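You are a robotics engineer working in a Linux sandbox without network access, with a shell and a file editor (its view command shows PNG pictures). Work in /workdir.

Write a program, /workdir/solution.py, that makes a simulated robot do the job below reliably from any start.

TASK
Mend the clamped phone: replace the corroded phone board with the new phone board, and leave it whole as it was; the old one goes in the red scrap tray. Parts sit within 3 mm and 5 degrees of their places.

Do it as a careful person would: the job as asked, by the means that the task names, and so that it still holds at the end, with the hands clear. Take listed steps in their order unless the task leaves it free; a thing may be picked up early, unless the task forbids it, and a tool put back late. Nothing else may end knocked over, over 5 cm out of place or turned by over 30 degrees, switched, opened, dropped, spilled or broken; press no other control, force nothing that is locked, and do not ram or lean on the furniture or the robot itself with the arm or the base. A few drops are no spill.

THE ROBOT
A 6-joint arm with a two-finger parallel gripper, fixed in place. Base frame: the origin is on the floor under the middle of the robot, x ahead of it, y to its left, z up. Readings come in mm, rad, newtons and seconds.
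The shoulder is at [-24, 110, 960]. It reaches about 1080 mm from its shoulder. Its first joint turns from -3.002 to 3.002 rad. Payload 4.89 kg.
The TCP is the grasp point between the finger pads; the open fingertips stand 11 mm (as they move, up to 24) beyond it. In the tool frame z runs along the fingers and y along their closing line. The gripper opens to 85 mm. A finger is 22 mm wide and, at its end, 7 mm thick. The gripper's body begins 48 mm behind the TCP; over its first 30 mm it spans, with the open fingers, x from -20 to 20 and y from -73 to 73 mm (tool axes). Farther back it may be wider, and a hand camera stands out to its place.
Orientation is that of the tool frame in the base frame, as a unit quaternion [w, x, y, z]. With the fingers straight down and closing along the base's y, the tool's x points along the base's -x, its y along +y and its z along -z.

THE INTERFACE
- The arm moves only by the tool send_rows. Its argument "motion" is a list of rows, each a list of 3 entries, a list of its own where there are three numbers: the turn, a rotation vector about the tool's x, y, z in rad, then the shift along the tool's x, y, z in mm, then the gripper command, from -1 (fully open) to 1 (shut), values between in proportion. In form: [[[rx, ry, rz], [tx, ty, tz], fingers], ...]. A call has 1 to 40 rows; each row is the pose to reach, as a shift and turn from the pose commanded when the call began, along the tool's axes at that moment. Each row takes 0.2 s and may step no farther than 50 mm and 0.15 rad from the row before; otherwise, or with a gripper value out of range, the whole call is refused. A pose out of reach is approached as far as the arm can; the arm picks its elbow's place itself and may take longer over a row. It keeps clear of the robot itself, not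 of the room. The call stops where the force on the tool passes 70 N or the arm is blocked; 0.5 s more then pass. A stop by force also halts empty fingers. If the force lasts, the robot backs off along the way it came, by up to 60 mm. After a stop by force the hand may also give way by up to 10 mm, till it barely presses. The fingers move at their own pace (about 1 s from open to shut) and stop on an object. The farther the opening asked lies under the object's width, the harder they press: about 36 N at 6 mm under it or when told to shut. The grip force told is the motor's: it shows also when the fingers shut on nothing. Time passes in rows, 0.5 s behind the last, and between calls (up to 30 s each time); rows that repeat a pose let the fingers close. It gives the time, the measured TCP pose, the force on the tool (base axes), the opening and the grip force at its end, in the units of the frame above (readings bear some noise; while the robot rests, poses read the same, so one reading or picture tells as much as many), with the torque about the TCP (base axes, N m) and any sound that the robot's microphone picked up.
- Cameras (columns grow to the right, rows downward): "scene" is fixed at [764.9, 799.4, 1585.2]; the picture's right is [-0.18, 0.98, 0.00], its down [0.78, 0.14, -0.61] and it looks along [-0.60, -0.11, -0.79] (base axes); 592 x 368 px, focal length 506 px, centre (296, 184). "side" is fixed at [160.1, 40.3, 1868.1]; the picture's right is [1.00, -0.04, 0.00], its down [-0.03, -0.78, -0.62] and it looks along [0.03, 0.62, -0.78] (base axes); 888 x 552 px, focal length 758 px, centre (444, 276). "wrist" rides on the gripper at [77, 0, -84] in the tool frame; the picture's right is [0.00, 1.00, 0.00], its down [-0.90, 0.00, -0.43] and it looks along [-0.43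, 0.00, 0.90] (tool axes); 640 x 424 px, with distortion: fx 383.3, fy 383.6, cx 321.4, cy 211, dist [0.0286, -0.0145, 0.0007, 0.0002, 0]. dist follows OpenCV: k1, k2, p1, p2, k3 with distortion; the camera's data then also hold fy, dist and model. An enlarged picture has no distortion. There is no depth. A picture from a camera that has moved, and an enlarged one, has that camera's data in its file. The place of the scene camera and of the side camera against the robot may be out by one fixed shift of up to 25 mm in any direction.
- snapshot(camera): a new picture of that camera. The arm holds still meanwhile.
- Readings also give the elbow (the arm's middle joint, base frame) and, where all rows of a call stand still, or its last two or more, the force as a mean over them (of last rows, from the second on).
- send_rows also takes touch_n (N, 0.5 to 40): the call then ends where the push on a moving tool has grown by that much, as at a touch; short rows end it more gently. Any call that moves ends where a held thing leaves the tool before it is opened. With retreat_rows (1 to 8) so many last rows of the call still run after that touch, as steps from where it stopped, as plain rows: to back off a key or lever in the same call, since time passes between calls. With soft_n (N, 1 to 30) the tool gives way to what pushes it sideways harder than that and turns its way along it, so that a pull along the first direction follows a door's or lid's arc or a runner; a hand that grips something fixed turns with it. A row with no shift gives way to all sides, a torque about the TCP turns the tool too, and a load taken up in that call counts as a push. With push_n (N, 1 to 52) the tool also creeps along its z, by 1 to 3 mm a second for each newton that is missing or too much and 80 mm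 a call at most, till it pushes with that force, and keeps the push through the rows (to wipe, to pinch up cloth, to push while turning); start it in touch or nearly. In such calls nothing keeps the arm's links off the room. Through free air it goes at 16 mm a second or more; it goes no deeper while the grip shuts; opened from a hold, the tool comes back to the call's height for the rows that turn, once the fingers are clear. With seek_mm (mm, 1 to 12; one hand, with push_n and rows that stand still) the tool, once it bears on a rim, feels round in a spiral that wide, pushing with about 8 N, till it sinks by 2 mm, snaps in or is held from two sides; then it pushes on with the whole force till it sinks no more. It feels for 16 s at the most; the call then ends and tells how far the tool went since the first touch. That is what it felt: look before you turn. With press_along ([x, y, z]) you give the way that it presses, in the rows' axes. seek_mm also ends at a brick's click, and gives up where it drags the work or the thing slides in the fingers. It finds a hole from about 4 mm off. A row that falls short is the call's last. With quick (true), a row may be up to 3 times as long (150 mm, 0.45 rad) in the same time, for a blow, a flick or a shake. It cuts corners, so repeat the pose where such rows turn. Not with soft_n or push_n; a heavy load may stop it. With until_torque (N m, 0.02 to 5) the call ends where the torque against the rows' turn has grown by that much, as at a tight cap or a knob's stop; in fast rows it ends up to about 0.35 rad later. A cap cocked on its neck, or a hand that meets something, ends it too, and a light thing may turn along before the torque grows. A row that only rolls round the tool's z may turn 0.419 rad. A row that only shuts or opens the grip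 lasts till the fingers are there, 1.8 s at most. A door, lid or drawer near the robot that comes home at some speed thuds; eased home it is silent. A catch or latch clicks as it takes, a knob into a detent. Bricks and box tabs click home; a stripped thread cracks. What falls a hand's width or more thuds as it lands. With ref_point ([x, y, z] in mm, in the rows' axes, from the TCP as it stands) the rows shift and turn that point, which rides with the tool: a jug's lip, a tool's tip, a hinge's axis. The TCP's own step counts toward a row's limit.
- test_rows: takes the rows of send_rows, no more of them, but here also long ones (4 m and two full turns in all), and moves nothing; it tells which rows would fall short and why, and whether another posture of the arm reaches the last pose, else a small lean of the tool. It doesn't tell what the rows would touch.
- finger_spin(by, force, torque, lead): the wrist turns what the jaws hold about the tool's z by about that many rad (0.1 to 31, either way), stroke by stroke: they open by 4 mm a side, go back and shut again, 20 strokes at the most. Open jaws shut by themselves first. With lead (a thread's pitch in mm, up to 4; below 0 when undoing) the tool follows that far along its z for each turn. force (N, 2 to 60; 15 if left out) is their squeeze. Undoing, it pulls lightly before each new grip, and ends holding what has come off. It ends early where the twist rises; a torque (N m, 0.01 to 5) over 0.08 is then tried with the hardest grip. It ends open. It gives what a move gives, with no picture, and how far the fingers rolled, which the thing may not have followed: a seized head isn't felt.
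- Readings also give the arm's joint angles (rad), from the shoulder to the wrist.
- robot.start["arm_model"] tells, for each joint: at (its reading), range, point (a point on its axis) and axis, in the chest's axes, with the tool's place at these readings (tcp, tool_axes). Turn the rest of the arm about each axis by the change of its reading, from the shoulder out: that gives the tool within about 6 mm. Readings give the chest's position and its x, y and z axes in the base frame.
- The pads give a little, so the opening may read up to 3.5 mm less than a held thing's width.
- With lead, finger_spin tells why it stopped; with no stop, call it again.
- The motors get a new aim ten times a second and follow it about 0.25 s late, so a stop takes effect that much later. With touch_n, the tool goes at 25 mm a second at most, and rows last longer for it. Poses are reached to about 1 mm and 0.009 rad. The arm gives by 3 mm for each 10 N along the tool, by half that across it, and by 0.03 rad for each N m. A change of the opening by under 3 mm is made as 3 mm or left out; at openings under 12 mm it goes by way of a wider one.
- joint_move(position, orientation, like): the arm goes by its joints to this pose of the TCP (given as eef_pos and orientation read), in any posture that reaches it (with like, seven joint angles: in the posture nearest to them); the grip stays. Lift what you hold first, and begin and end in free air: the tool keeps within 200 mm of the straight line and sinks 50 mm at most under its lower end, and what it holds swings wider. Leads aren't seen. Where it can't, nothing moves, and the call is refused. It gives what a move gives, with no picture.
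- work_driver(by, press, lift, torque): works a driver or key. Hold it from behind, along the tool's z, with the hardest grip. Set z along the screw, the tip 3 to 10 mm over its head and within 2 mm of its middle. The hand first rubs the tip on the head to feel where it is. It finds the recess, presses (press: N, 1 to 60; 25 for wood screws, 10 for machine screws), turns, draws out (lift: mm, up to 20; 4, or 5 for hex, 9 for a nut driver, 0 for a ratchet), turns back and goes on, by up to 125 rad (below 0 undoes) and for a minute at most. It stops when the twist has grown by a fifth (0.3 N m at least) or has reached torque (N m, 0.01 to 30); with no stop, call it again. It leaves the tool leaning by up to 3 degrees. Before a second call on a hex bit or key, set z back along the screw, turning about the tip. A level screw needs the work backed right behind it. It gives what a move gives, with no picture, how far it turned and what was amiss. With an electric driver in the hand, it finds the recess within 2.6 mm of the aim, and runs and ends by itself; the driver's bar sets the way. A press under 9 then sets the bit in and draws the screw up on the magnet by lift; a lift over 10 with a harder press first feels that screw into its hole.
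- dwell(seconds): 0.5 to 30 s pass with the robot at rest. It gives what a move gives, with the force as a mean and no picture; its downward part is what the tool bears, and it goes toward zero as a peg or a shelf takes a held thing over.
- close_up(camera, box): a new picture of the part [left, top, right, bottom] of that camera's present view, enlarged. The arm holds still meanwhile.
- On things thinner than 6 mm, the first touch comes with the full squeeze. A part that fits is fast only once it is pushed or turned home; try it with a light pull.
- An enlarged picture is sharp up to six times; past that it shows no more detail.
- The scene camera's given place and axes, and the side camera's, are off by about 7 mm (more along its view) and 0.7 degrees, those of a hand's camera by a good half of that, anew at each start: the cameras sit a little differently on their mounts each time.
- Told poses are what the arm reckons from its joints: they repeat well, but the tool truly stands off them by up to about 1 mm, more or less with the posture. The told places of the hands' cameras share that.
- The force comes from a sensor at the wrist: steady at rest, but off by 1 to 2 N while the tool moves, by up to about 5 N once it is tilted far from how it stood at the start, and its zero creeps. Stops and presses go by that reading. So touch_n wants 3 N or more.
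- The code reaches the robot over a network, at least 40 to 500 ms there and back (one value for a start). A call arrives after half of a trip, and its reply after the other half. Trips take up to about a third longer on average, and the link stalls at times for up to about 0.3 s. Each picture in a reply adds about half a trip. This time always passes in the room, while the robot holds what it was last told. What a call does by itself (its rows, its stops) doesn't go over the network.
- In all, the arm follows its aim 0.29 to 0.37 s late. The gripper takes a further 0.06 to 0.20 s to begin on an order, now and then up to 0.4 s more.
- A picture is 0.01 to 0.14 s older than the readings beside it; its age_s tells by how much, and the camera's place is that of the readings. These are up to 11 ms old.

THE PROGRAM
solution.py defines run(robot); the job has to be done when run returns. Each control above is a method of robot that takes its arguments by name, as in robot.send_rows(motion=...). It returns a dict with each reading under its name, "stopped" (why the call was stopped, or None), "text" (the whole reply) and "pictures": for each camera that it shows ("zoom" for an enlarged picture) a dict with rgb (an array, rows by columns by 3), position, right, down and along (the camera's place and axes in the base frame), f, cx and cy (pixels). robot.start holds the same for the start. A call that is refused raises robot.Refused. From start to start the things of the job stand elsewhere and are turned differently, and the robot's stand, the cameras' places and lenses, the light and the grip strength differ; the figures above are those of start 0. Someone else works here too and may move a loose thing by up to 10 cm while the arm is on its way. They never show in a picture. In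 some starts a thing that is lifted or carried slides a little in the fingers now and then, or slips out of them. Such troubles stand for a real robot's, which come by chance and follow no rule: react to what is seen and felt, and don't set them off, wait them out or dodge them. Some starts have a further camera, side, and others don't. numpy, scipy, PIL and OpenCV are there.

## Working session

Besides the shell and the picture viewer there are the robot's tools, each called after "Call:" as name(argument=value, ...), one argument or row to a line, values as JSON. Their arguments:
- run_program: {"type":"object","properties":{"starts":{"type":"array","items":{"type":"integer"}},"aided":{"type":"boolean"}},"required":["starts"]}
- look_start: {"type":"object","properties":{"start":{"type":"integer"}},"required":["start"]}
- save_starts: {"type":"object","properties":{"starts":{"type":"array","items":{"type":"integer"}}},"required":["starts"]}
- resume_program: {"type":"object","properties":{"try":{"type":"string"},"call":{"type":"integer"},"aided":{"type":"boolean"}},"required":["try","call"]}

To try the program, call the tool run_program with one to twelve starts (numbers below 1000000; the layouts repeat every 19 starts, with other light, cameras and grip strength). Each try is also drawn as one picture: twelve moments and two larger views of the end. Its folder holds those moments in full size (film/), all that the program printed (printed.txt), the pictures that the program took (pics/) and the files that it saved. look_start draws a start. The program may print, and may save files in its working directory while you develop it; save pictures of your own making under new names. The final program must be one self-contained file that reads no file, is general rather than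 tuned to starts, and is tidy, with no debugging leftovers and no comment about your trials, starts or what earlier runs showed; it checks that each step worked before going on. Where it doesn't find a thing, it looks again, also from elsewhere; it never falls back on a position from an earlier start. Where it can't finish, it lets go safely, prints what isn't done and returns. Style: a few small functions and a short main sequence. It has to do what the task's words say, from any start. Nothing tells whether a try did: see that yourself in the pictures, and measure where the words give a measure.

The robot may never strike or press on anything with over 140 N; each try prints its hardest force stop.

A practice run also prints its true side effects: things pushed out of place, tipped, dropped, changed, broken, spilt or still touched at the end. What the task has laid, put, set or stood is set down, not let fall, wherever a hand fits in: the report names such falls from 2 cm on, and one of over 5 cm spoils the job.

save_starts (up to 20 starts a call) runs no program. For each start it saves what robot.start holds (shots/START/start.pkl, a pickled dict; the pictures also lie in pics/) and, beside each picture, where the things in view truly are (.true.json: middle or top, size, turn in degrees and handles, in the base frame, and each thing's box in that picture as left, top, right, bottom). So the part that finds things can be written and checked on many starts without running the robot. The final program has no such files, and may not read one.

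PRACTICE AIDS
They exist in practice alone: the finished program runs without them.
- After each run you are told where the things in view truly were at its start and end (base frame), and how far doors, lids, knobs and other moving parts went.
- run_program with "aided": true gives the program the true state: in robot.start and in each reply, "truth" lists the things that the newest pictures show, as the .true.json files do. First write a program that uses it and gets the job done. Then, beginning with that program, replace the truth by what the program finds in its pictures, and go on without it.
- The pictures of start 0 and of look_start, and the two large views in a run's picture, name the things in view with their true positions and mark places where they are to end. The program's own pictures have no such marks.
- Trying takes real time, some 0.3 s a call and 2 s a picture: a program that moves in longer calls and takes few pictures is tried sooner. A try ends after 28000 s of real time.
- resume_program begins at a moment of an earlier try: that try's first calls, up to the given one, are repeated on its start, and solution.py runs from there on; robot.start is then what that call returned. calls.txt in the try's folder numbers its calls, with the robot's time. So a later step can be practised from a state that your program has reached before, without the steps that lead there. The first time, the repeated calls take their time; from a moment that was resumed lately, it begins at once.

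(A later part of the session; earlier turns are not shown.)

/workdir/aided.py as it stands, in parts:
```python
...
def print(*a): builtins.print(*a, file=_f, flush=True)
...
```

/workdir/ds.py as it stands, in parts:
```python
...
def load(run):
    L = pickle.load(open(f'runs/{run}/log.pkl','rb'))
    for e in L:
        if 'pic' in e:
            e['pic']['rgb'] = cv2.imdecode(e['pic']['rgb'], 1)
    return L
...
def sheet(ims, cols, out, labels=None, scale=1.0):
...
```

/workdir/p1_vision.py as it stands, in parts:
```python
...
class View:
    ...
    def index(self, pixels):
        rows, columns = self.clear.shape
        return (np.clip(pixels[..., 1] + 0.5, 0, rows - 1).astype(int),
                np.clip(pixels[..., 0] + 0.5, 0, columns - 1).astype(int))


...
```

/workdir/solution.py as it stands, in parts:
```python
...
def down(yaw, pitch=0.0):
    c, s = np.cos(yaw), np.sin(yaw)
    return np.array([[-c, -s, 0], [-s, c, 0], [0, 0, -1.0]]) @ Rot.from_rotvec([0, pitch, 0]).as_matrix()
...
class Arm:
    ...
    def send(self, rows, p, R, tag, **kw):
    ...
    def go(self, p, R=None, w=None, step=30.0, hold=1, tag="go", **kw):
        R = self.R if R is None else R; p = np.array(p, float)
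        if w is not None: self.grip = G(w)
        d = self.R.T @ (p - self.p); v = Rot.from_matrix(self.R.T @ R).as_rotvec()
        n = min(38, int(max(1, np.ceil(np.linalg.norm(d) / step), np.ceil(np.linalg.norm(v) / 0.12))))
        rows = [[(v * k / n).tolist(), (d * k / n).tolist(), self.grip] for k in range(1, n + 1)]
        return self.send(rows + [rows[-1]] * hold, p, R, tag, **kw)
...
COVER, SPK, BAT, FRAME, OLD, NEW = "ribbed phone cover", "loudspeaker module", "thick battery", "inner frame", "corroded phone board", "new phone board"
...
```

```bash
cd /workdir; cat solution.py; cat ds.py; cat t3.py
```

```text
import numpy as np, cv2, pickle
from scipy.spatial.transform import Rotation as Rot
np.set_printoptions(precision=1, suppress=True, linewidth=200)
Z = np.array([0, 0, 1.0])
def quat_R(q): return Rot.from_quat([q[1], q[2], q[3], q[0]]).as_matrix()
def down(yaw, pitch=0.0):
    c, s = np.cos(yaw), np.sin(yaw)
    return np.array([[-c, -s, 0], [-s, c, 0], [0, 0, -1.0]]) @ Rot.from_rotvec([0, pitch, 0]).as_matrix()
def G(w): return float(np.clip(1 - 2 * w / 85.0, -1, 1))
def tip(w): return np.sqrt(57.5 ** 2 - (37 - (85 - w) / 2) ** 2) - 33
class Drop(Exception): pass
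LOG = []
import builtins
_f = open("log.txt", "w")
def print(*a): builtins.print(*a, file=_f, flush=True)
class Arm:
    def __init__(self, robot):
        self.robot = robot; r = robot.start; self.last = r
        self.p = np.array(r["eef_pos"], float); self.R = quat_R(r["orientation"]); self.grip = -1; self.held = None
    def send(self, rows, p, R, tag, **kw):
        r = self.last = self.robot.send_rows(motion=rows, **kw)
        m = np.array(r["eef_pos"], float)
        if r["stopped"] or "push_n" in kw:
            if r["stopped"] and "row's line" in r["stopped"]:
                d = p - self.p; self.p = self.p + d * ((m - self.p) @ d) / (d @ d); self.R = R
            else: self.p, self.R = m, quat_R(r["orientation"])
        else: self.p, self.R = np.array(p, float) + 0.25 * (m - p) * (len(rows) > 1 and rows[-1] == rows[-2]), R
        heard = [l for l in r["text"].split("\n") if l.startswith("heard")]
        print(f"  {tag:8s} t={r['t']:.1f} p={m} err={m - p} F={r['ft_force']} w={r['gripper_width']} g={r['grasp_force']} {(r['stopped'] or '')[:50]} {heard}")
        if self.held and r["gripper_width"] < self.held - 4:
            self.held = None
            print("DROP in", tag, r["stopped"], "t since grasp", round(r["t"] - self.t0, 1))
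            raise Drop
        return r
    def go(self, p, R=None, w=None, step=30.0, hold=1, tag="go", **kw):
        R = self.R if R is None else R; p = np.array(p, float)
        if w is not None: self.grip = G(w)
        d = self.R.T @ (p - self.p); v = Rot.from_matrix(self.R.T @ R).as_rotvec()
        n = min(38, int(max(1, np.ceil(np.linalg.norm(d) / step), np.ceil(np.linalg.norm(v) / 0.12))))
        rows = [[(v * k / n).tolist(), (d * k / n).tolist(), self.grip] for k in range(1, n + 1)]
        return self.send(rows + [rows[-1]] * hold, p, R, tag, **kw)
    def fingers(self, w):
        self.grip = G(w)
        return self.send([[[0, 0, 0], [0, 0, 0], self.grip]] * 2, self.p, self.R, f"fing{w}")
    def snap(self, tag, cam="wrist"):
        r = self.robot.snapshot(camera=cam)
        pic = dict(r["pictures"][cam]); pic["rgb"] = cv2.imencode(".png", pic["rgb"])[1]
        LOG.append(dict(tag=tag, cam=cam, pic=pic, truth=r["truth"], p=self.last["eef_pos"], q=self.last["orientation"], w=self.last["gripper_width"], t=self.last["t"]))
        for t in r["truth"]:
            if "centre" in t: 
                if t["name"] in W and not self.held and np.linalg.norm(np.subtract(W[t["name"]]["centre"], t["centre"])) > 2.5 and t["name"] not in MOVED: print("MOVED", t["name"], W[t["name"]]["centre"], W[t["name"]]["yaw"], "->", t["centre"], t["yaw"], "t", self.last["t"], tag)
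                W[t["name"]] = t
                if not self.held: MOVED.discard(t["name"])
            else: W["tray"] = dict(t, centre=t["top"])
W = {}; MOVED = set()
COVER, SPK, BAT, FRAME, OLD, NEW = "ribbed phone cover", "loudspeaker module", "thick battery", "inner frame", "corroded phone board", "new phone board"
# width, height, tip above the bottom, seat u, seat bottom z
P = {COVER: (56, 13, 2, 0, 775), SPK: (36, 10, 3, 37.5, 775), BAT: (42, 10, 1.5, -18, 775), FRAME: (56, 8.5, -4, 0, 770.3), OLD: (44, 4, -3.5, 0, 768), NEW: (44, 4, -3.5, 0, 768)}
def yawof(t):
    return np.radians(t["yaw"])
def pick(a, name):
    w, h, dz, _, _ = P[name]
    if name not in W: MOVED.add(name)
    W.setdefault(name, dict(W[FRAME], centre=C + P[name][3] * np.array([np.cos(YAW), np.sin(YAW), 0])))
    for k in range(3):
        t = W[name]
        a.go([*a.p[:2], max(a.p[2], 835)]); a.go([*t["centre"][:2], 835], down(yawof(t)), w=85, hold=2)
        a.snap("pre " + name)
        if np.linalg.norm(np.subtract(W[name]["centre"], t["centre"])) < 3: break
    t = W[name]
    if t["tilt"] > 3: print("TILTED", t)
    z = max(t["centre"][2] - h / 2 + dz, 749.7) + tip(w)
    a.go([*t["centre"][:2], z + 18], w=w + 12)
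    r = a.go([*t["centre"][:2], z], step=4, touch_n=4, tag="down")
    if r["stopped"]: a.go(a.p + Z)
    r = a.fingers(0)
    if abs(r["gripper_width"] - w) > 2:
        print("BAD GRASP"); a.fingers(w + 12); a.go([*a.p[:2], 835]); raise Drop
    MOVED.add(name)
    a.held = w; a.t0 = r["t"]; off = a.p[2] - (t["centre"][2] - h / 2)
    a.go(a.p + 12 * Z, step=2.5, hold=0, tag="pull")
    a.go([*a.p[:2], 793 + off], hold=2, tag="lift")
    a.snap("lifted " + name)
    return off
def inhand(a, name, tag):
    a.snap(tag + " " + name); t = W[name]
    rel = np.array(t["centre"]) - a.p
    print("   in hand", name, rel, t["tilt"])
    return rel
def put(a, name, xy, yaw, floor):
    off = pick(a, name)
    a.go([*xy, a.p[2]], down(yaw), hold=2, tag="carry")
    rel = inhand(a, name, "over")
    if abs(-rel[2] + P[name][1] / 2 - off) > 1.6 or W[name]["tilt"] > 1: print("SLID", name, -rel[2] + P[name][1] / 2 - off, W[name]["tilt"])
    a.go([*xy, floor + off + 12], tag="lower")
    a.go([*xy, floor + off - 4 if name != OLD else 762.5 + tip(44)], step=2.5, touch_n=3, tag="touch")
    a.held = None
    a.fingers(P[name][0] + (8 if name != OLD else 3.5))
    a.go([*xy, 835], hold=2); a.snap("put " + name); print("  put", W[name]["centre"], W[name]["yaw"])
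def seat(a, name, c, yaw):
    off = pick(a, name); w, h, dz, su, sz = P[name]
    xy = c[:2] + su * np.array([np.cos(yaw), np.sin(yaw)])
    a.go([*xy, a.p[2]], down(yaw), hold=2, tag="carry")
    rel = inhand(a, name, "over")
    if abs(-rel[2] + h / 2 - off) > 1.6 or W[name]["tilt"] > 1: print("SLID", name, -rel[2] + h / 2 - off, W[name]["tilt"])
    xy = xy - rel[:2] * 0.7; off = -rel[2] + h / 2
    U = np.array([np.cos(yaw), np.sin(yaw)]); V = np.array([-U[1], U[0]])
    for du, dv, dy in [(0, 0, 0)] + [(k * s_, 0, 0) for k in (1, 1.7, 2.5) for s_ in (1, -1)] + [(0, k * s_, 0) for k in (1, 1.7, 2.5) for s_ in (1, -1)] + [(0, 0, 1), (0, 0, -1), (0, 0, 2)]:
        q = xy + du * U + dv * V
        a.go([*a.p[:2], sz + off + 13], hold=0); a.go([*q, sz + off + 13], down(yaw + np.radians(dy)))
        m0 = np.array(a.last["eef_pos"][:2]) - xy
        r = a.go([*q, sz + off - 3], step=2, touch_n=4, tag="probe")
        m = np.array(a.last["eef_pos"][:2]) - xy
        print("PROBE", name, du, dv, dy, "from", round(m0 @ U, 1), round(m0 @ V, 1), "at", round(m @ U, 1), round(m @ V, 1), "above", round(a.last["eef_pos"][2] - sz - off, 1), r["ft_force"], "SNAP" * ("snap" in r["text"]))
    a.go([*a.p[:2], sz + off + 13], hold=0)
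    a.go([*xy, sz + off + 12], down(yaw), tag="lower")
    a.go([*xy, sz + off - 3], step=2, touch_n=3, tag="touch")
    print("   contact above seat", round(a.last["eef_pos"][2] - sz - off, 1))
    if name != NEW and a.last["eef_pos"][2] - sz - off < 4.2:
        r = a.send([[[0, 0, 0], [0, 0, 0], 1]] * 4, a.p, a.R, "push", push_n=30)
        if "snap" not in r["text"]: print("NO SNAP", name)
        a.send([[[0, 0, 0], [0, 0, 0], 1]] * 3, a.p, a.R, "unload", push_n=2)
    a.held = None
    a.fingers(w + 8)
    a.go([*a.p[:2], 835], down(yaw), hold=2); a.snap("seated " + name)
    if abs(W[name]["centre"][2] - h / 2 - sz) > 1.1: print("NOT SEATED", W[name]); raise Drop
def attempt(a, f, name, *args):
    for k in range(3):
        try: return f(a, name, *args)
        except Drop:
            a.held = None
            a.go([*a.p[:2], 850], down(np.arctan2(-a.R[1, 0], -a.R[0, 0])), w=85, hold=3); a.snap("dropped " + name); a.snap("dropped " + name, "scene")
            p = a.p.copy()
            a.go(p + [50, -50, 0], hold=2); a.snap("dropped " + name)
            a.go(p + [-50, 30, 10], hold=2); a.snap("dropped " + name)
            t = W[name]; d = np.array(t["centre"]) - C; u = np.array([np.cos(YAW), np.sin(YAW)])
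            print("LANDED", name, "u,v,z", round(d[:2] @ u), round(d[1] * u[0] - d[0] * u[1]), t["centre"][2], "yaw", t["yaw"], "tilt", t["tilt"])
            if t["tilt"] > 20: break
    raise SystemExit
def job(a):
    global C, YAW
    for t in a.robot.start["truth"]:
        W[t["name"] if "centre" in t else "tray"] = t if "centre" in t else dict(t, centre=t["top"])
    a.snap("start", "scene")
    c = C = np.array(W[COVER]["centre"]); yaw = YAW = yawof(W[COVER])
    u = np.array([np.cos(yaw), np.sin(yaw), 0]); v = np.array([-u[1], u[0], 0]); c0 = c * [1, 1, 0]
    a.go([*(a.p[:2] * min(1, 500 / np.hypot(*a.p[:2]))), 1080])
    a.go([*(c[:2] * 550 / np.hypot(*c[:2])), 1050], down(yaw), hold=2); a.snap("high")
    a.go(c0 - 60 * u + 950 * Z, hold=2); a.snap("survey")
    a.go(c0 - 40 * u - 200 * v + 950 * Z, hold=2); a.snap("survey")
    a.go(c0 + 900 * Z, hold=2); a.snap("cal")
    a.go(c0 + 850 * Z, down(yaw + 1.4), hold=2); a.snap("cal")
    a.go(c0 + 840 * Z, down(yaw), hold=2); a.snap("cal")
    a.go(c0 + 850 * Z, down(yaw - 1.4), hold=2); a.snap("cal")
    a.go(c0 + 840 * Z - 40 * u, down(yaw, 0), hold=2); a.snap("cal")
    a.go(c0 + 820 * Z - 20 * u, w=15)
    a.go(c0 + 805 * Z - 20 * u, step=2, touch_n=3, tag="topz"); print("TOPZ", a.last["eef_pos"][2] - tip(a.last["gripper_width"]))
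    LOG.append(dict(tag="topz", z=a.last["eef_pos"][2] - tip(a.last["gripper_width"])))
    du = 40 if np.hypot(*c[:2]) < 850 else 10
    spots = {COVER: (du + 30, -200), SPK: (du - 20, -105), BAT: (du + 20, -290), FRAME: (du + 30, 0)}
    spots = {COVER: (du + 10, -270), SPK: (du - 25, -180), BAT: (du + 45, -180), FRAME: (du, -100)}
    for n in (COVER, SPK, BAT, FRAME):
        attempt(a, put, n, (c + spots[n][0] * u + spots[n][1] * v)[:2], yaw, 750)
    t = W["tray"]; ty = (yawof(t) - yaw + np.pi / 2) % np.pi - np.pi / 2 + yaw
    a.go([*t["centre"][:2], 850], down(ty), w=85, hold=2); a.snap("tray"); t = W["tray"]
    attempt(a, put, OLD, t["centre"][:2], ty, 754)
    for n in (NEW, FRAME, BAT, SPK, COVER):
        attempt(a, seat, n, c, yaw)
    a.go(c0 + 900 * Z, w=85); a.snap("end"); print("DONE")
def run(robot):
    try: job(Arm(robot))
    except SystemExit: print("GAVE UP")
    finally: pickle.dump(LOG, open("log.pkl", "wb"))
import pickle, cv2, numpy as np, glob
def load(run):
    L = pickle.load(open(f'runs/{run}/log.pkl','rb'))
    for e in L:
        if 'pic' in e:
            e['pic']['rgb'] = cv2.imdecode(e['pic']['rgb'], 1)
    return L
RUNS = ['014_start0','014_start8','014_start9'] + [f'016_start{i}' for i in (1,2,3,4,5,6,7,10,11,12,13,14)]
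def sheet(ims, cols, out, labels=None, scale=1.0):
    H=max(i.shape[0] for i in ims); W=max(i.shape[1] for i in ims); T=[]
    for k,i in enumerate(ims):
        t=np.zeros((H,W,3),np.uint8); t[:i.shape[0],:i.shape[1]]=i if i.ndim==3 else i[...,None]
        if scale!=1: t=cv2.resize(t,None,fx=scale,fy=scale,interpolation=cv2.INTER_AREA)
        if labels: cv2.putText(t,str(labels[k]),(3,14),0,0.45,(255,0,0),1)
        T.append(t)
    while len(T)%cols: T.append(T[0]*0)
    cv2.imwrite(out,np.vstack([np.hstack(T[i:i+cols]) for i in range(0,len(T),cols)])[...,::-1])
from p1_vision import *
from ds import *
import pickle, time, sys
np.set_printoptions(precision=2, suppress=True, linewidth=220)
def tool_of(e):
    q = e["q"]; return step(*e["p"], Rotation.from_quat([q[1], q[2], q[3], q[0]]).as_rotvec())
def view_of(e, mount, margin=2): return View(e["pic"], mount, finger_solids(tool_of(e), e["w"], margin))
def draw(view, thing, pose, extra=True):
    im = np.clip(view.rgb * 140, 0, 255).astype(np.uint8); im[view.clear == 0, 2] = 120
    if pose is not None:
        for pts, *_ in thing.borders(place(np.linalg.inv(pose), view.camera[:3, 3])):
            for p in view.project(place(pose, pts)): cv2.circle(im, (int(round(p[0])), int(round(p[1]))), 0, (255, 255, 0), -1)
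        a, b = view.project(place(pose, np.array([[0, 0, thing.height], [20, 0, thing.height]])))
        cv2.arrowedLine(im, tuple(int(x) for x in a), tuple(int(x) for x in b), (0, 255, 255), 1)
    return im
NAMES = {"ribbed phone cover": COVER, "loudspeaker module": SPEAKER, "thick battery": BATTERY, "inner frame": FRAME, "corroded phone board": OLD_BOARD, "new phone board": NEW_BOARD, "red scrap tray": TRAY}
RUNS += [f"017_start{i}" for i in (15, 16, 17, 18)]
if __name__ == "__main__":
    CAL = {}; ims = []
    for r in RUNS:
        L = load(r); t0 = time.time()
        c = [t for t in L[2]["truth"] if "cover" in t["name"]][0]
        z = [e for e in L if e["tag"] == "topz"][0]["z"]
        hv = view_of(L[1], np.eye(4), 5); P0 = search([hv], COVER, [775], True); s0 = rate([hv], COVER, P0[None])
        views = [view_of(e, np.eye(4), 5) for e in L if e["tag"] == "cal"] + [view_of(L[2], np.eye(4), 5)]
        P = search(views[:1], COVER, [775], True); P[2, 3] = z - 12.3
        P, mount = refine(views, COVER, P, FLAT, MOUNT, (32, 24, 16, 8, 4, 2, 2))
        CAL[r] = (mount, P)
        print(r, "high", P0[:2, 3] - c["centre"][:2], round(np.degrees(yaw_of(P0))), s0, "cal", P[:2, 3] - c["centre"][:2], round(np.degrees(yaw_of(P)), 2), mount[:3, 3], np.degrees(Rotation.from_matrix(mount[:3, :3]).as_rotvec()), np.array([rate([v], COVER, P[None])[0] for v in views]), round(time.time() - t0, 1))
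        ims.append(draw(views[1 + len(ims) % 3], COVER, P))
    pickle.dump(CAL, open("cal2.pkl", "wb"))
    sheet(ims[:9], 3, "view/a.png")
```

```bash
cd /workdir; cat t5.py; cat aided.py | head -80; ls runs; ls runs/018_start16 runs/018_start16/film | head -40
```

```text
from t3 import *
CAL = pickle.load(open("cal2.pkl", "rb"))
H = {COVER: 6.5, SPEAKER: 5, BATTERY: 5, FRAME: 4.2, OLD_BOARD: 2, NEW_BOARD: 2, TRAY: 10}
rows = {}; bad = []
for r in RUNS:
    L = load(r); mount, Ph = CAL[r]
    for e in L:
        kind, _, name = e["tag"].partition(" ")
        if kind == "tray": name = "red scrap tray"
        if kind not in ("pre", "put", "seated", "tray", "lifted", "over"): continue
        th = NAMES[name]; t = [t for t in e["truth"] if t["name"] == name and "centre" in t]
        if not t: continue
        t = t[0]; z = t["centre"][2] - H[th]
        if kind in ("lifted", "over"):
            v = view_of(e, mount, 0)
            tool = tool_of(e); P0 = tool @ step(0, 0, tip_reach(th.width) + max(th.tips, -0.5), (0, np.pi, 0))
            P = refine([v], th, P0, IN_FINGERS, reaches=(20, 12, 8, 5, 3, 2))[0]
            d, a = between(P0, P); s = rate([v], th, P[None])[0]
            err = P[:3, 3] - [*t["centre"][:2], z]
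            rows.setdefault((th.name, "held"), []).append([s, *d, *np.degrees(a), *err, t["tilt"]])
            if s < 0.3 or abs(err).max() > 2.5: bad.append((f"{r} {e['tag']} {s:.2f} {err}", draw(v, th, P)))
        else:
            v = view_of(e, mount)
            P0 = search([v], th, [z]); 
            P1 = refine([v], th, P0, FLAT)[0]; P = refine([v], th, P1, LOOSE, reaches=(4, 2, 2))[0]
            s = rate([v], th, P[None])[0]; d, a = between(P1, P)
            onphone = np.linalg.norm(P[:2, 3] - Ph[:2, 3]) < 45
            err = P1[:3, 3] - [*t["centre"][:2], z]; dy = (np.degrees(yaw_of(P1)) - t["yaw"] + 180) % 360 - 180
            if th in (SPEAKER, TRAY): dy = (dy + 90) % 180 - 90
            if onphone: err = between(Ph, P)[0] - [th.seat[0], 0, th.seat[1] - 25]
            rows.setdefault((th.name, kind + " phone" if onphone else "bench"), []).append([s, *d, *np.degrees(a), *err, dy])
            if s < 0.3 or abs(err).max() > 2.5 or abs(dy) > 1.5: bad.append((f"{r} {e['tag']} {s:.2f} {err} {dy:.1f}", draw(v, th, P)))
for k, a in sorted(rows.items()):
    a = np.array(a); print(k, len(a)); print("   med", np.median(a, 0)); print("   min", a.min(0)); print("   max", a.max(0))
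for b in bad: print(b[0])
if bad: sheet([b[1] for b in bad[:12]], 3, "view/a.png", [b[0] for b in bad])
import numpy as np, cv2, pickle
from scipy.spatial.transform import Rotation as Rot
np.set_printoptions(precision=1, suppress=True, linewidth=200)
Z = np.array([0, 0, 1.0])
def quat_R(q): return Rot.from_quat([q[1], q[2], q[3], q[0]]).as_matrix()
def down(yaw, pitch=0.0):
    c, s = np.cos(yaw), np.sin(yaw)
    return np.array([[-c, -s, 0], [-s, c, 0], [0, 0, -1.0]]) @ Rot.from_rotvec([0, pitch, 0]).as_matrix()
def G(w): return float(np.clip(1 - 2 * w / 85.0, -1, 1))
def tip(w): return np.sqrt(57.5 ** 2 - (37 - (85 - w) / 2) ** 2) - 33
class Drop(Exception): pass
LOG = []
import builtins
_f = open("log.txt", "w")
def print(*a): builtins.print(*a, file=_f, flush=True)
class Arm:
    def __init__(self, robot):
        self.robot = robot; r = robot.start; self.last = r
        self.p = np.array(r["eef_pos"], float); self.R = quat_R(r["orientation"]); self.grip = -1; self.held = None
    def send(self, rows, p, R, tag, **kw):
        r = self.last = self.robot.send_rows(motion=rows, **kw)
        m = np.array(r["eef_pos"], float)
        if r["stopped"] or "push_n" in kw:
            if r["stopped"] and "row's line" in r["stopped"]:
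                d = p - self.p; self.p = self.p + d * ((m - self.p) @ d) / (d @ d); self.R = R
            else: self.p, self.R = m, quat_R(r["orientation"])
        else: self.p, self.R = np.array(p, float), R
        heard = [l for l in r["text"].split("\n") if l.startswith("heard")]
        print(f"  {tag:8s} t={r['t']:.1f} p={m} err={m - p} F={r['ft_force']} w={r['gripper_width']} g={r['grasp_force']} {(r['stopped'] or '')[:50]} {heard}")
        if self.held and r["gripper_width"] < self.held - 4:
            self.held = None
            print("DROP in", tag, r["stopped"], "t since grasp", round(r["t"] - self.t0, 1))
            raise Drop
        return r
    def go(self, p, R=None, w=None, step=30.0, hold=1, tag="go", **kw):
        R = self.R if R is None else R; p = np.array(p, float)
        if w is not None: self.grip = G(w)
        d = self.R.T @ (p - self.p); v = Rot.from_matrix(self.R.T @ R).as_rotvec()
        n = min(38, int(max(1, np.ceil(np.linalg.norm(d) / step), np.ceil(np.linalg.norm(v) / 0.12))))
        rows = [[(v * k / n).tolist(), (d * k / n).tolist(), self.grip] for k in range(1, n + 1)]
        return self.send(rows + [rows[-1]] * hold, p, R, tag, **kw)
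    def fingers(self, w):
        self.grip = G(w)
        return self.send([[[0, 0, 0], [0, 0, 0], self.grip]] * 2, self.p, self.R, f"fing{w}")
    def snap(self, tag, cam="wrist"):
        r = self.robot.snapshot(camera=cam)
        pic = dict(r["pictures"][cam]); pic["rgb"] = cv2.imencode(".png", pic["rgb"])[1]
        LOG.append(dict(tag=tag, cam=cam, pic=pic, truth=r["truth"], p=self.last["eef_pos"], q=self.last["orientation"], w=self.last["gripper_width"], t=self.last["t"]))
        for t in r["truth"]:
            if "centre" in t: 
                if t["name"] in W and not self.held and np.linalg.norm(np.subtract(W[t["name"]]["centre"], t["centre"])) > 2.5 and t["name"] not in MOVED: print("MOVED", t["name"], W[t["name"]]["centre"], W[t["name"]]["yaw"], "->", t["centre"], t["yaw"], "t", self.last["t"], tag)
                W[t["name"]] = t
                if not self.held: MOVED.discard(t["name"])
            else: W["tray"] = dict(t, centre=t["top"])
W = {}; MOVED = set()
COVER, SPK, BAT, FRAME, OLD, NEW = "ribbed phone cover", "loudspeaker module", "thick battery", "inner frame", "corroded phone board", "new phone board"
# width, height, tip above the bottom, seat u, seat bottom z
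P = {COVER: (56, 13, 2, 0, 775), SPK: (36, 10, 3, 37.5, 775), BAT: (42, 10, 1.5, -18, 775), FRAME: (56, 8.5, -4, 0, 770.3), OLD: (44, 4, -3.5, 0, 768), NEW: (44, 4, -3.5, 0, 768)}
def yawof(t):
    return np.radians(t["yaw"])
def pick(a, name):
    w, h, dz, _, _ = P[name]
    if name not in W: MOVED.add(name)
    W.setdefault(name, dict(W[FRAME], centre=C + P[name][3] * np.array([np.cos(YAW), np.sin(YAW), 0])))
    for k in range(3):
        t = W[name]
        a.go([*a.p[:2], max(a.p[2], 835)]); a.go([*t["centre"][:2], 835], down(yawof(t)), w=85, hold=2)
        a.snap("pre " + name)
        if np.linalg.norm(np.subtract(W[name]["centre"], t["centre"])) < 3: break
    t = W[name]
    if t["tilt"] > 3: print("TILTED", t)
    z = max(t["centre"][2] - h / 2 + dz, 750.8) + tip(w)
    a.go([*t["centre"][:2], z + 18], w=w + 12)
    r = a.go([*t["centre"][:2], z], step=4, touch_n=4, tag="down")
    if r["stopped"]: a.go(a.p + Z)
    r = a.fingers(0)
    if abs(r["gripper_width"] - w) > 2:
        print("BAD GRASP"); a.fingers(w + 12); a.go([*a.p[:2], 835]); raise Drop
    MOVED.add(name)
    a.held = w; a.t0 = r["t"]; off = a.p[2] - (t["centre"][2] - h / 2)
002_start0
003_start8
004_start8
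005_start8
006_start8
007_start8
008_start8
009_start8
012_start0
012_start8
012_start9
013_start0
013_start8
013_start9
014_start0
014_start8
014_start9
015_start8
016_start1
016_start10
016_start11
016_start12
016_start13
016_start14
016_start2
016_start3
016_start4
016_start5
016_start6
016_start7
017_start15
017_start16
017_start17
017_start18
018_start16
018_start18
runs/018_start16:
calls.txt
film
film.png
log.pkl
log.txt
pics
printed.txt
solution.py

runs/018_start16/film:
00_0s.png
01_18s.png
02_53s.png
03_76s.png
04_113s.png
05_144s.png
06_204s.png
07_253s.png
08_351s.png
09_435s.png
10_566s.png
11_608s.png
```

View /workdir/start0/pics/000_scene.png

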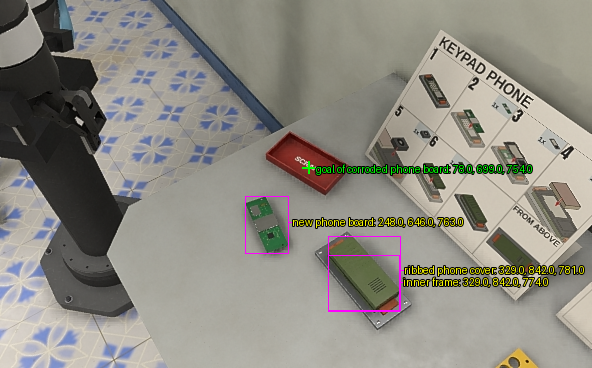

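View /workdir/start0/pics/000_side.png

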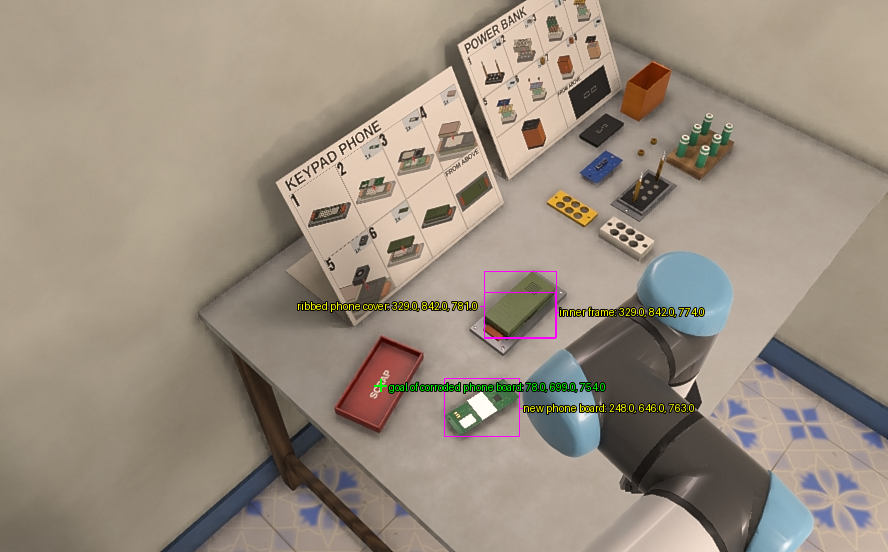

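```bash
cd /workdir; cat > /tmp/a.py <<'E'
import sys; sys.path.insert(0,'/workdir')
from t3 import *
L=load('016_start3')
print([e['tag'] for e in L])
ims=[e['pic']['rgb'] for e in L if e['tag'].startswith(('over','pre'))]
lab=[e['tag'] for e in L if e['tag'].startswith(('over','pre'))]
sheet(ims[-10:],3,'view/a.png',lab[-10:],0.8)
E
python3 /tmp/a.py
```

```text
['start', 'high', 'survey', 'survey', 'cal', 'cal', 'cal', 'cal', 'cal', 'topz', 'pre ribbed phone cover', 'lifted ribbed phone cover', 'over ribbed phone cover', 'put ribbed phone cover', 'pre loudspeaker module', 'lifted loudspeaker module', 'over loudspeaker module', 'put loudspeaker module', 'pre thick battery', 'lifted thick battery', 'over thick battery', 'put thick battery', 'pre inner frame', 'lifted inner frame', 'over inner frame', 'put inner frame', 'tray', 'pre corroded phone board', 'lifted corroded phone board', 'over corroded phone board', 'put corroded phone board', 'pre new phone board', 'lifted new phone board', 'over new phone board', 'seated new phone board', 'pre inner frame', 'lifted inner frame', 'over inner frame', 'seated inner frame', 'pre thick battery', 'lifted thick battery', 'over thick battery', 'seated thick battery', 'pre loudspeaker module', 'lifted loudspeaker module', 'over loudspeaker module', 'seated loudspeaker module', 'pre ribbed phone cover', 'lifted ribbed phone cover', 'over ribbed phone cover', 'seated ribbed phone cover', 'end']
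```

View /workdir/view/a.png

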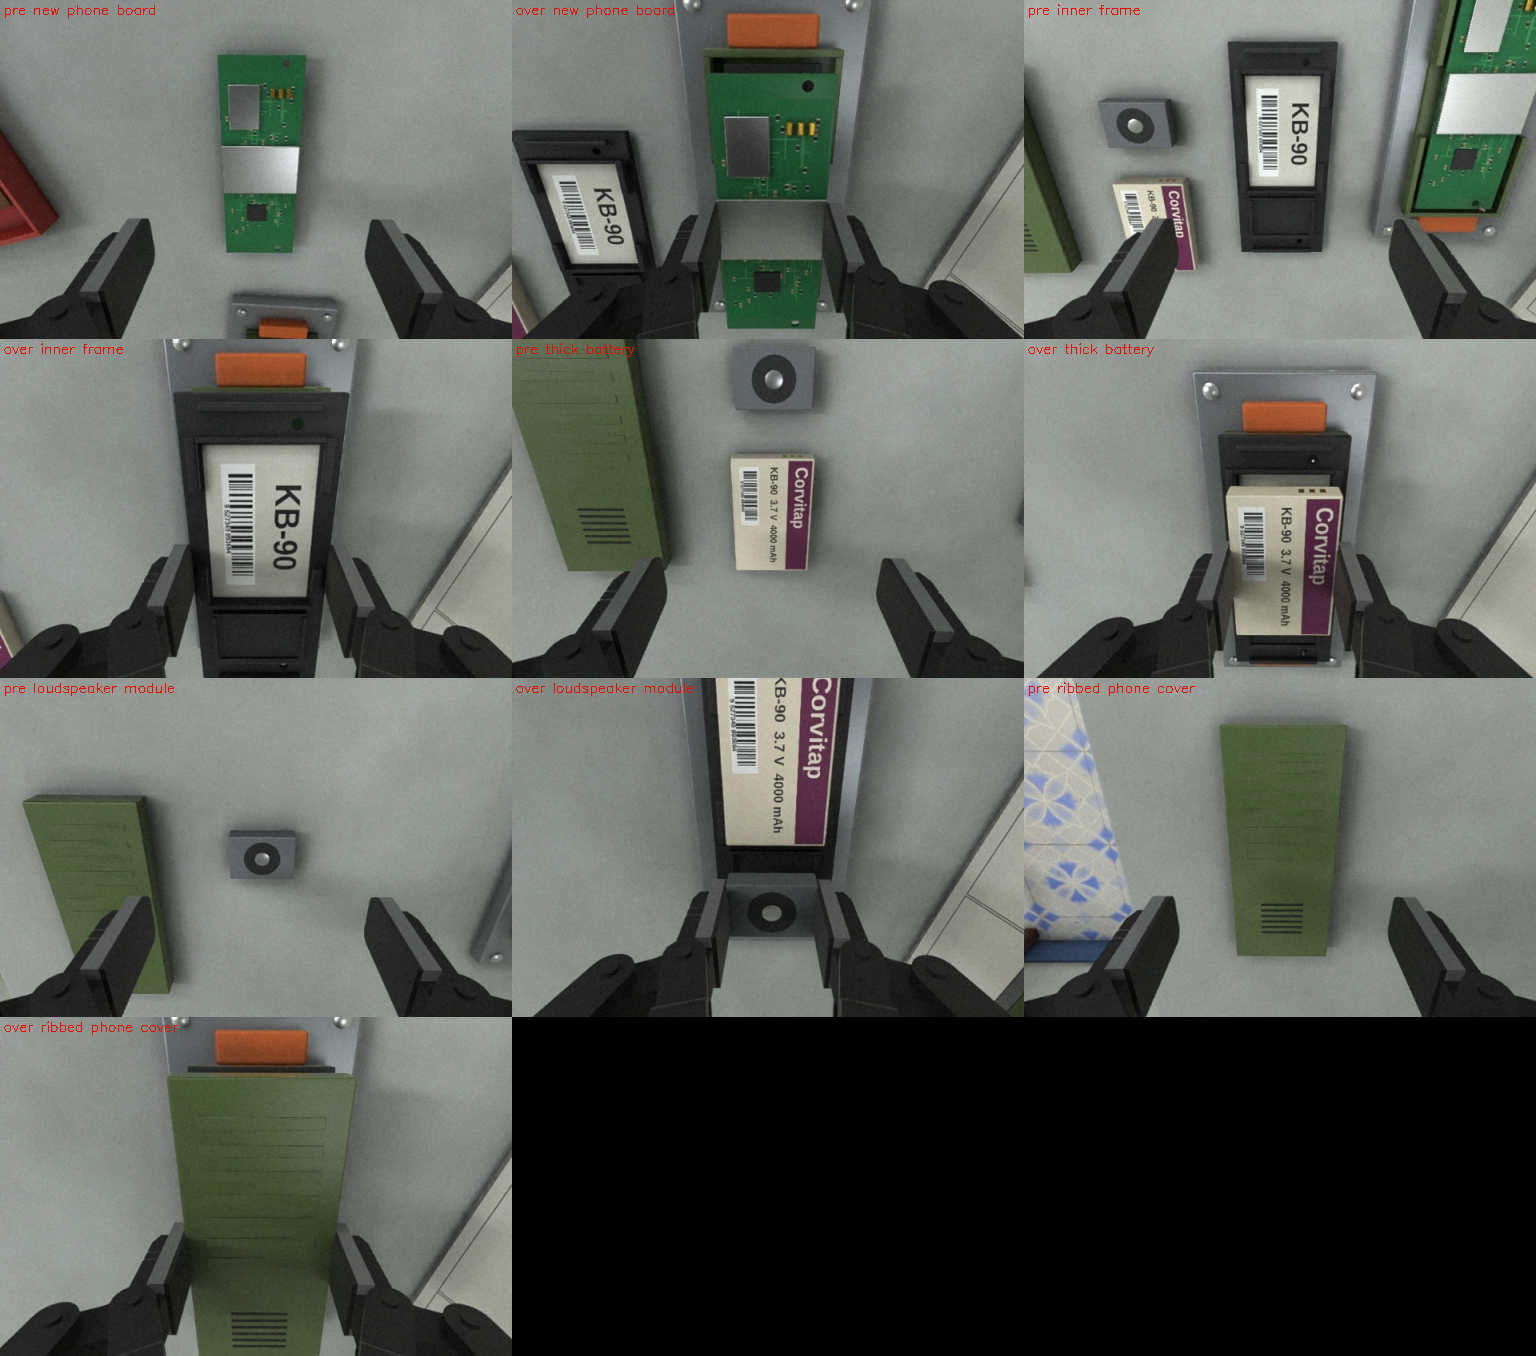

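```bash
cd /workdir; cp solution.py exp_probe.py; python3 - <<'E'
s=open('solution.py').read()
a=s.index("    for du, dv, dy in [(0, 0, 0)]"); b=s.index("    a.go([*a.p[:2], sz + off + 13], hold=0)\n    a.go([*xy, sz + off + 12]")
new='''    for du, dv, dy in [(0, 0, 0), (1.5, 0, 0), (-1.5, 0, 0), (0, 1.5, 0), (0, -1.5, 0), (2, 2, 0), (-2, -2, 0), (0, 0, 1), (0, 0, -1.5)]:
        q = xy + du * U + dv * V
        a.go([*a.p[:2], sz + off + 13], step=2.5, hold=0); a.go([*q, sz + off + 13], down(yaw + np.radians(dy)))
        r = a.go([*q, sz + off - 3], step=2, touch_n=4, tag="probe")
        h0 = a.last["eef_pos"][2] - sz - off; t0 = r["t"]
        r = a.send([[[0, 0, 0], [0, 0, 0], 1]] * 4, a.p, a.R, "seek", push_n=30 if name != NEW else 10, seek_mm=4)
        m = np.array(a.last["eef_pos"][:2]) - xy
        print("PROBE", name, du, dv, dy, "touch", round(h0, 1), "at", round(m @ U, 1), round(m @ V, 1), "above", round(a.last["eef_pos"][2] - sz - off, 1), r["ft_force"], round(r["t"] - t0, 1), "SNAP" * ("snap" in r["text"]), r["stopped"])
        if du == 1.5: print("TEXT", r["text"])
        a.send([[[0, 0, 0], [0, 0, 0], 1]] * 3, a.p, a.R, "unload", push_n=2)
'''
open('solution.py','w').write(s[:a]+new+s[b:])
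E
grep -h "DROP\|SLID" runs/01[4-8]*/log.txt | head -50
```

```text
SLID ribbed phone cover 5.5 0
SLID inner frame 4.25 0
SLID new phone board 4.0 1
SLID ribbed phone cover 2.5 0
SLID thick battery 5.0 0
DROP in carry stopped in row 12: the force on the tool passed its limit at 76 N (the readings are from after the stop); the commanded pose is now the measured one t since grasp 8.2
SLID corroded phone board 2.0 0
SLID ribbed phone cover 2.5 0
SLID thick battery 2.0 0
SLID thick battery 2.0 0
SLID ribbed phone cover 2.5 0
SLID thick battery 3.0 0
SLID thick battery 2.0 0
SLID thick battery 6.0 0
SLID ribbed phone cover 2.5 0
SLID ribbed phone cover 5.5 0
DROP in carry [-0.21, -0.09, -0.03] stopped in row 6: the held thing left the tool; the commanded pose is now the measured one t since grasp 6.8
```

Call:
run_program(
  starts=[16,18],
  aided=true,
)

```text
start 16: the program ran to its end; ended at 329 s after 186 calls; force stops 0; side effects: none; picture: runs/019_start16/film.png
truly, at the start (base frame, mm): new phone board middle [449.0, 605.0, 763.0], turned 41.0 degrees; inner frame middle [470.0, 772.0, 774.0], turned 45.0 degrees; ribbed phone cover middle [470.0, 772.0, 781.0], turned 45.0 degrees; red scrap tray top [242.0, 699.0, 754.0], turned -118.0 degrees
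truly, at the end (base frame, mm): new phone board middle [479.0, 767.0, 781.0], turned 45.0 degrees; inner frame middle [548.0, 708.0, 754.0], turned 45.0 degrees; thick battery middle [637.0, 685.0, 755.0], turned 45.0 degrees; loudspeaker module middle [586.0, 634.0, 755.0], turned 45.0 degrees; ribbed phone cover middle [675.0, 595.0, 756.0], turned 45.0 degrees; red scrap tray top [242.0, 699.0, 754.0], turned -118.0 degrees; board rest middle [449.0, 605.0, 755.0], turned 41.0 degrees; red scrap tray middle [242.0, 699.0, 760.0], turned -118.0 degrees; phone leaflet middle [276.0, 993.0, 883.0], turned 44.0 degrees; flat cell comb middle [604.0, 1026.0, 754.0], turned 135.0 degrees; tall cell comb middle [696.0, 934.0, 762.0], turned 135.0 degrees; power bank base middle [760.0, 1062.0, 800.0], turned 45.0 degrees

start 18: the program ran to its end; ended at 924 s after 422 calls; force stops 0; side effects: none; picture: runs/019_start18/film.png
truly, at the start (base frame, mm): new phone board middle [486.0, 233.0, 763.0], turned -10.0 degrees; inner frame middle [678.0, 363.0, 774.0], turned 0.0 degrees; ribbed phone cover middle [678.0, 363.0, 781.0], turned 0.0 degrees; red scrap tray top [423.0, 452.0, 754.0], turned 14.0 degrees; red scrap tray middle [423.0, 452.0, 760.0], turned 14.0 degrees; phone leaflet middle [588.0, 653.0, 883.0], turned 4.0 degrees
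truly, at the end (base frame, mm): new phone board middle [678.0, 363.0, 770.0], turned 0.0 degrees; inner frame middle [678.0, 363.0, 774.0], turned 0.0 degrees; ribbed phone cover middle [678.0, 363.0, 781.0], turned 0.0 degrees; corroded phone board middle [423.0, 452.0, 756.0], turned 13.0 degrees; red scrap tray top [423.0, 452.0, 754.0], turned 14.0 degrees; board rest middle [486.0, 233.0, 755.0], turned -10.0 degrees; phone leaflet middle [588.0, 653.0, 883.0], turned 4.0 degrees; red scrap tray middle [423.0, 452.0, 760.0], turned 14.0 degrees; tall cell comb middle [953.0, 318.0, 762.0], turned 90.0 degrees; flat cell comb middle [953.0, 448.0, 754.0], turned 90.0 degrees; power bank base middle [1088.0, 363.0, 800.0], turned 0.0 degrees; charge board middle [1088.0, 473.0, 766.0], turned 0.0 degrees; short board rest middle [1088.0, 473.0, 755.0], turned 0.0 degrees
```

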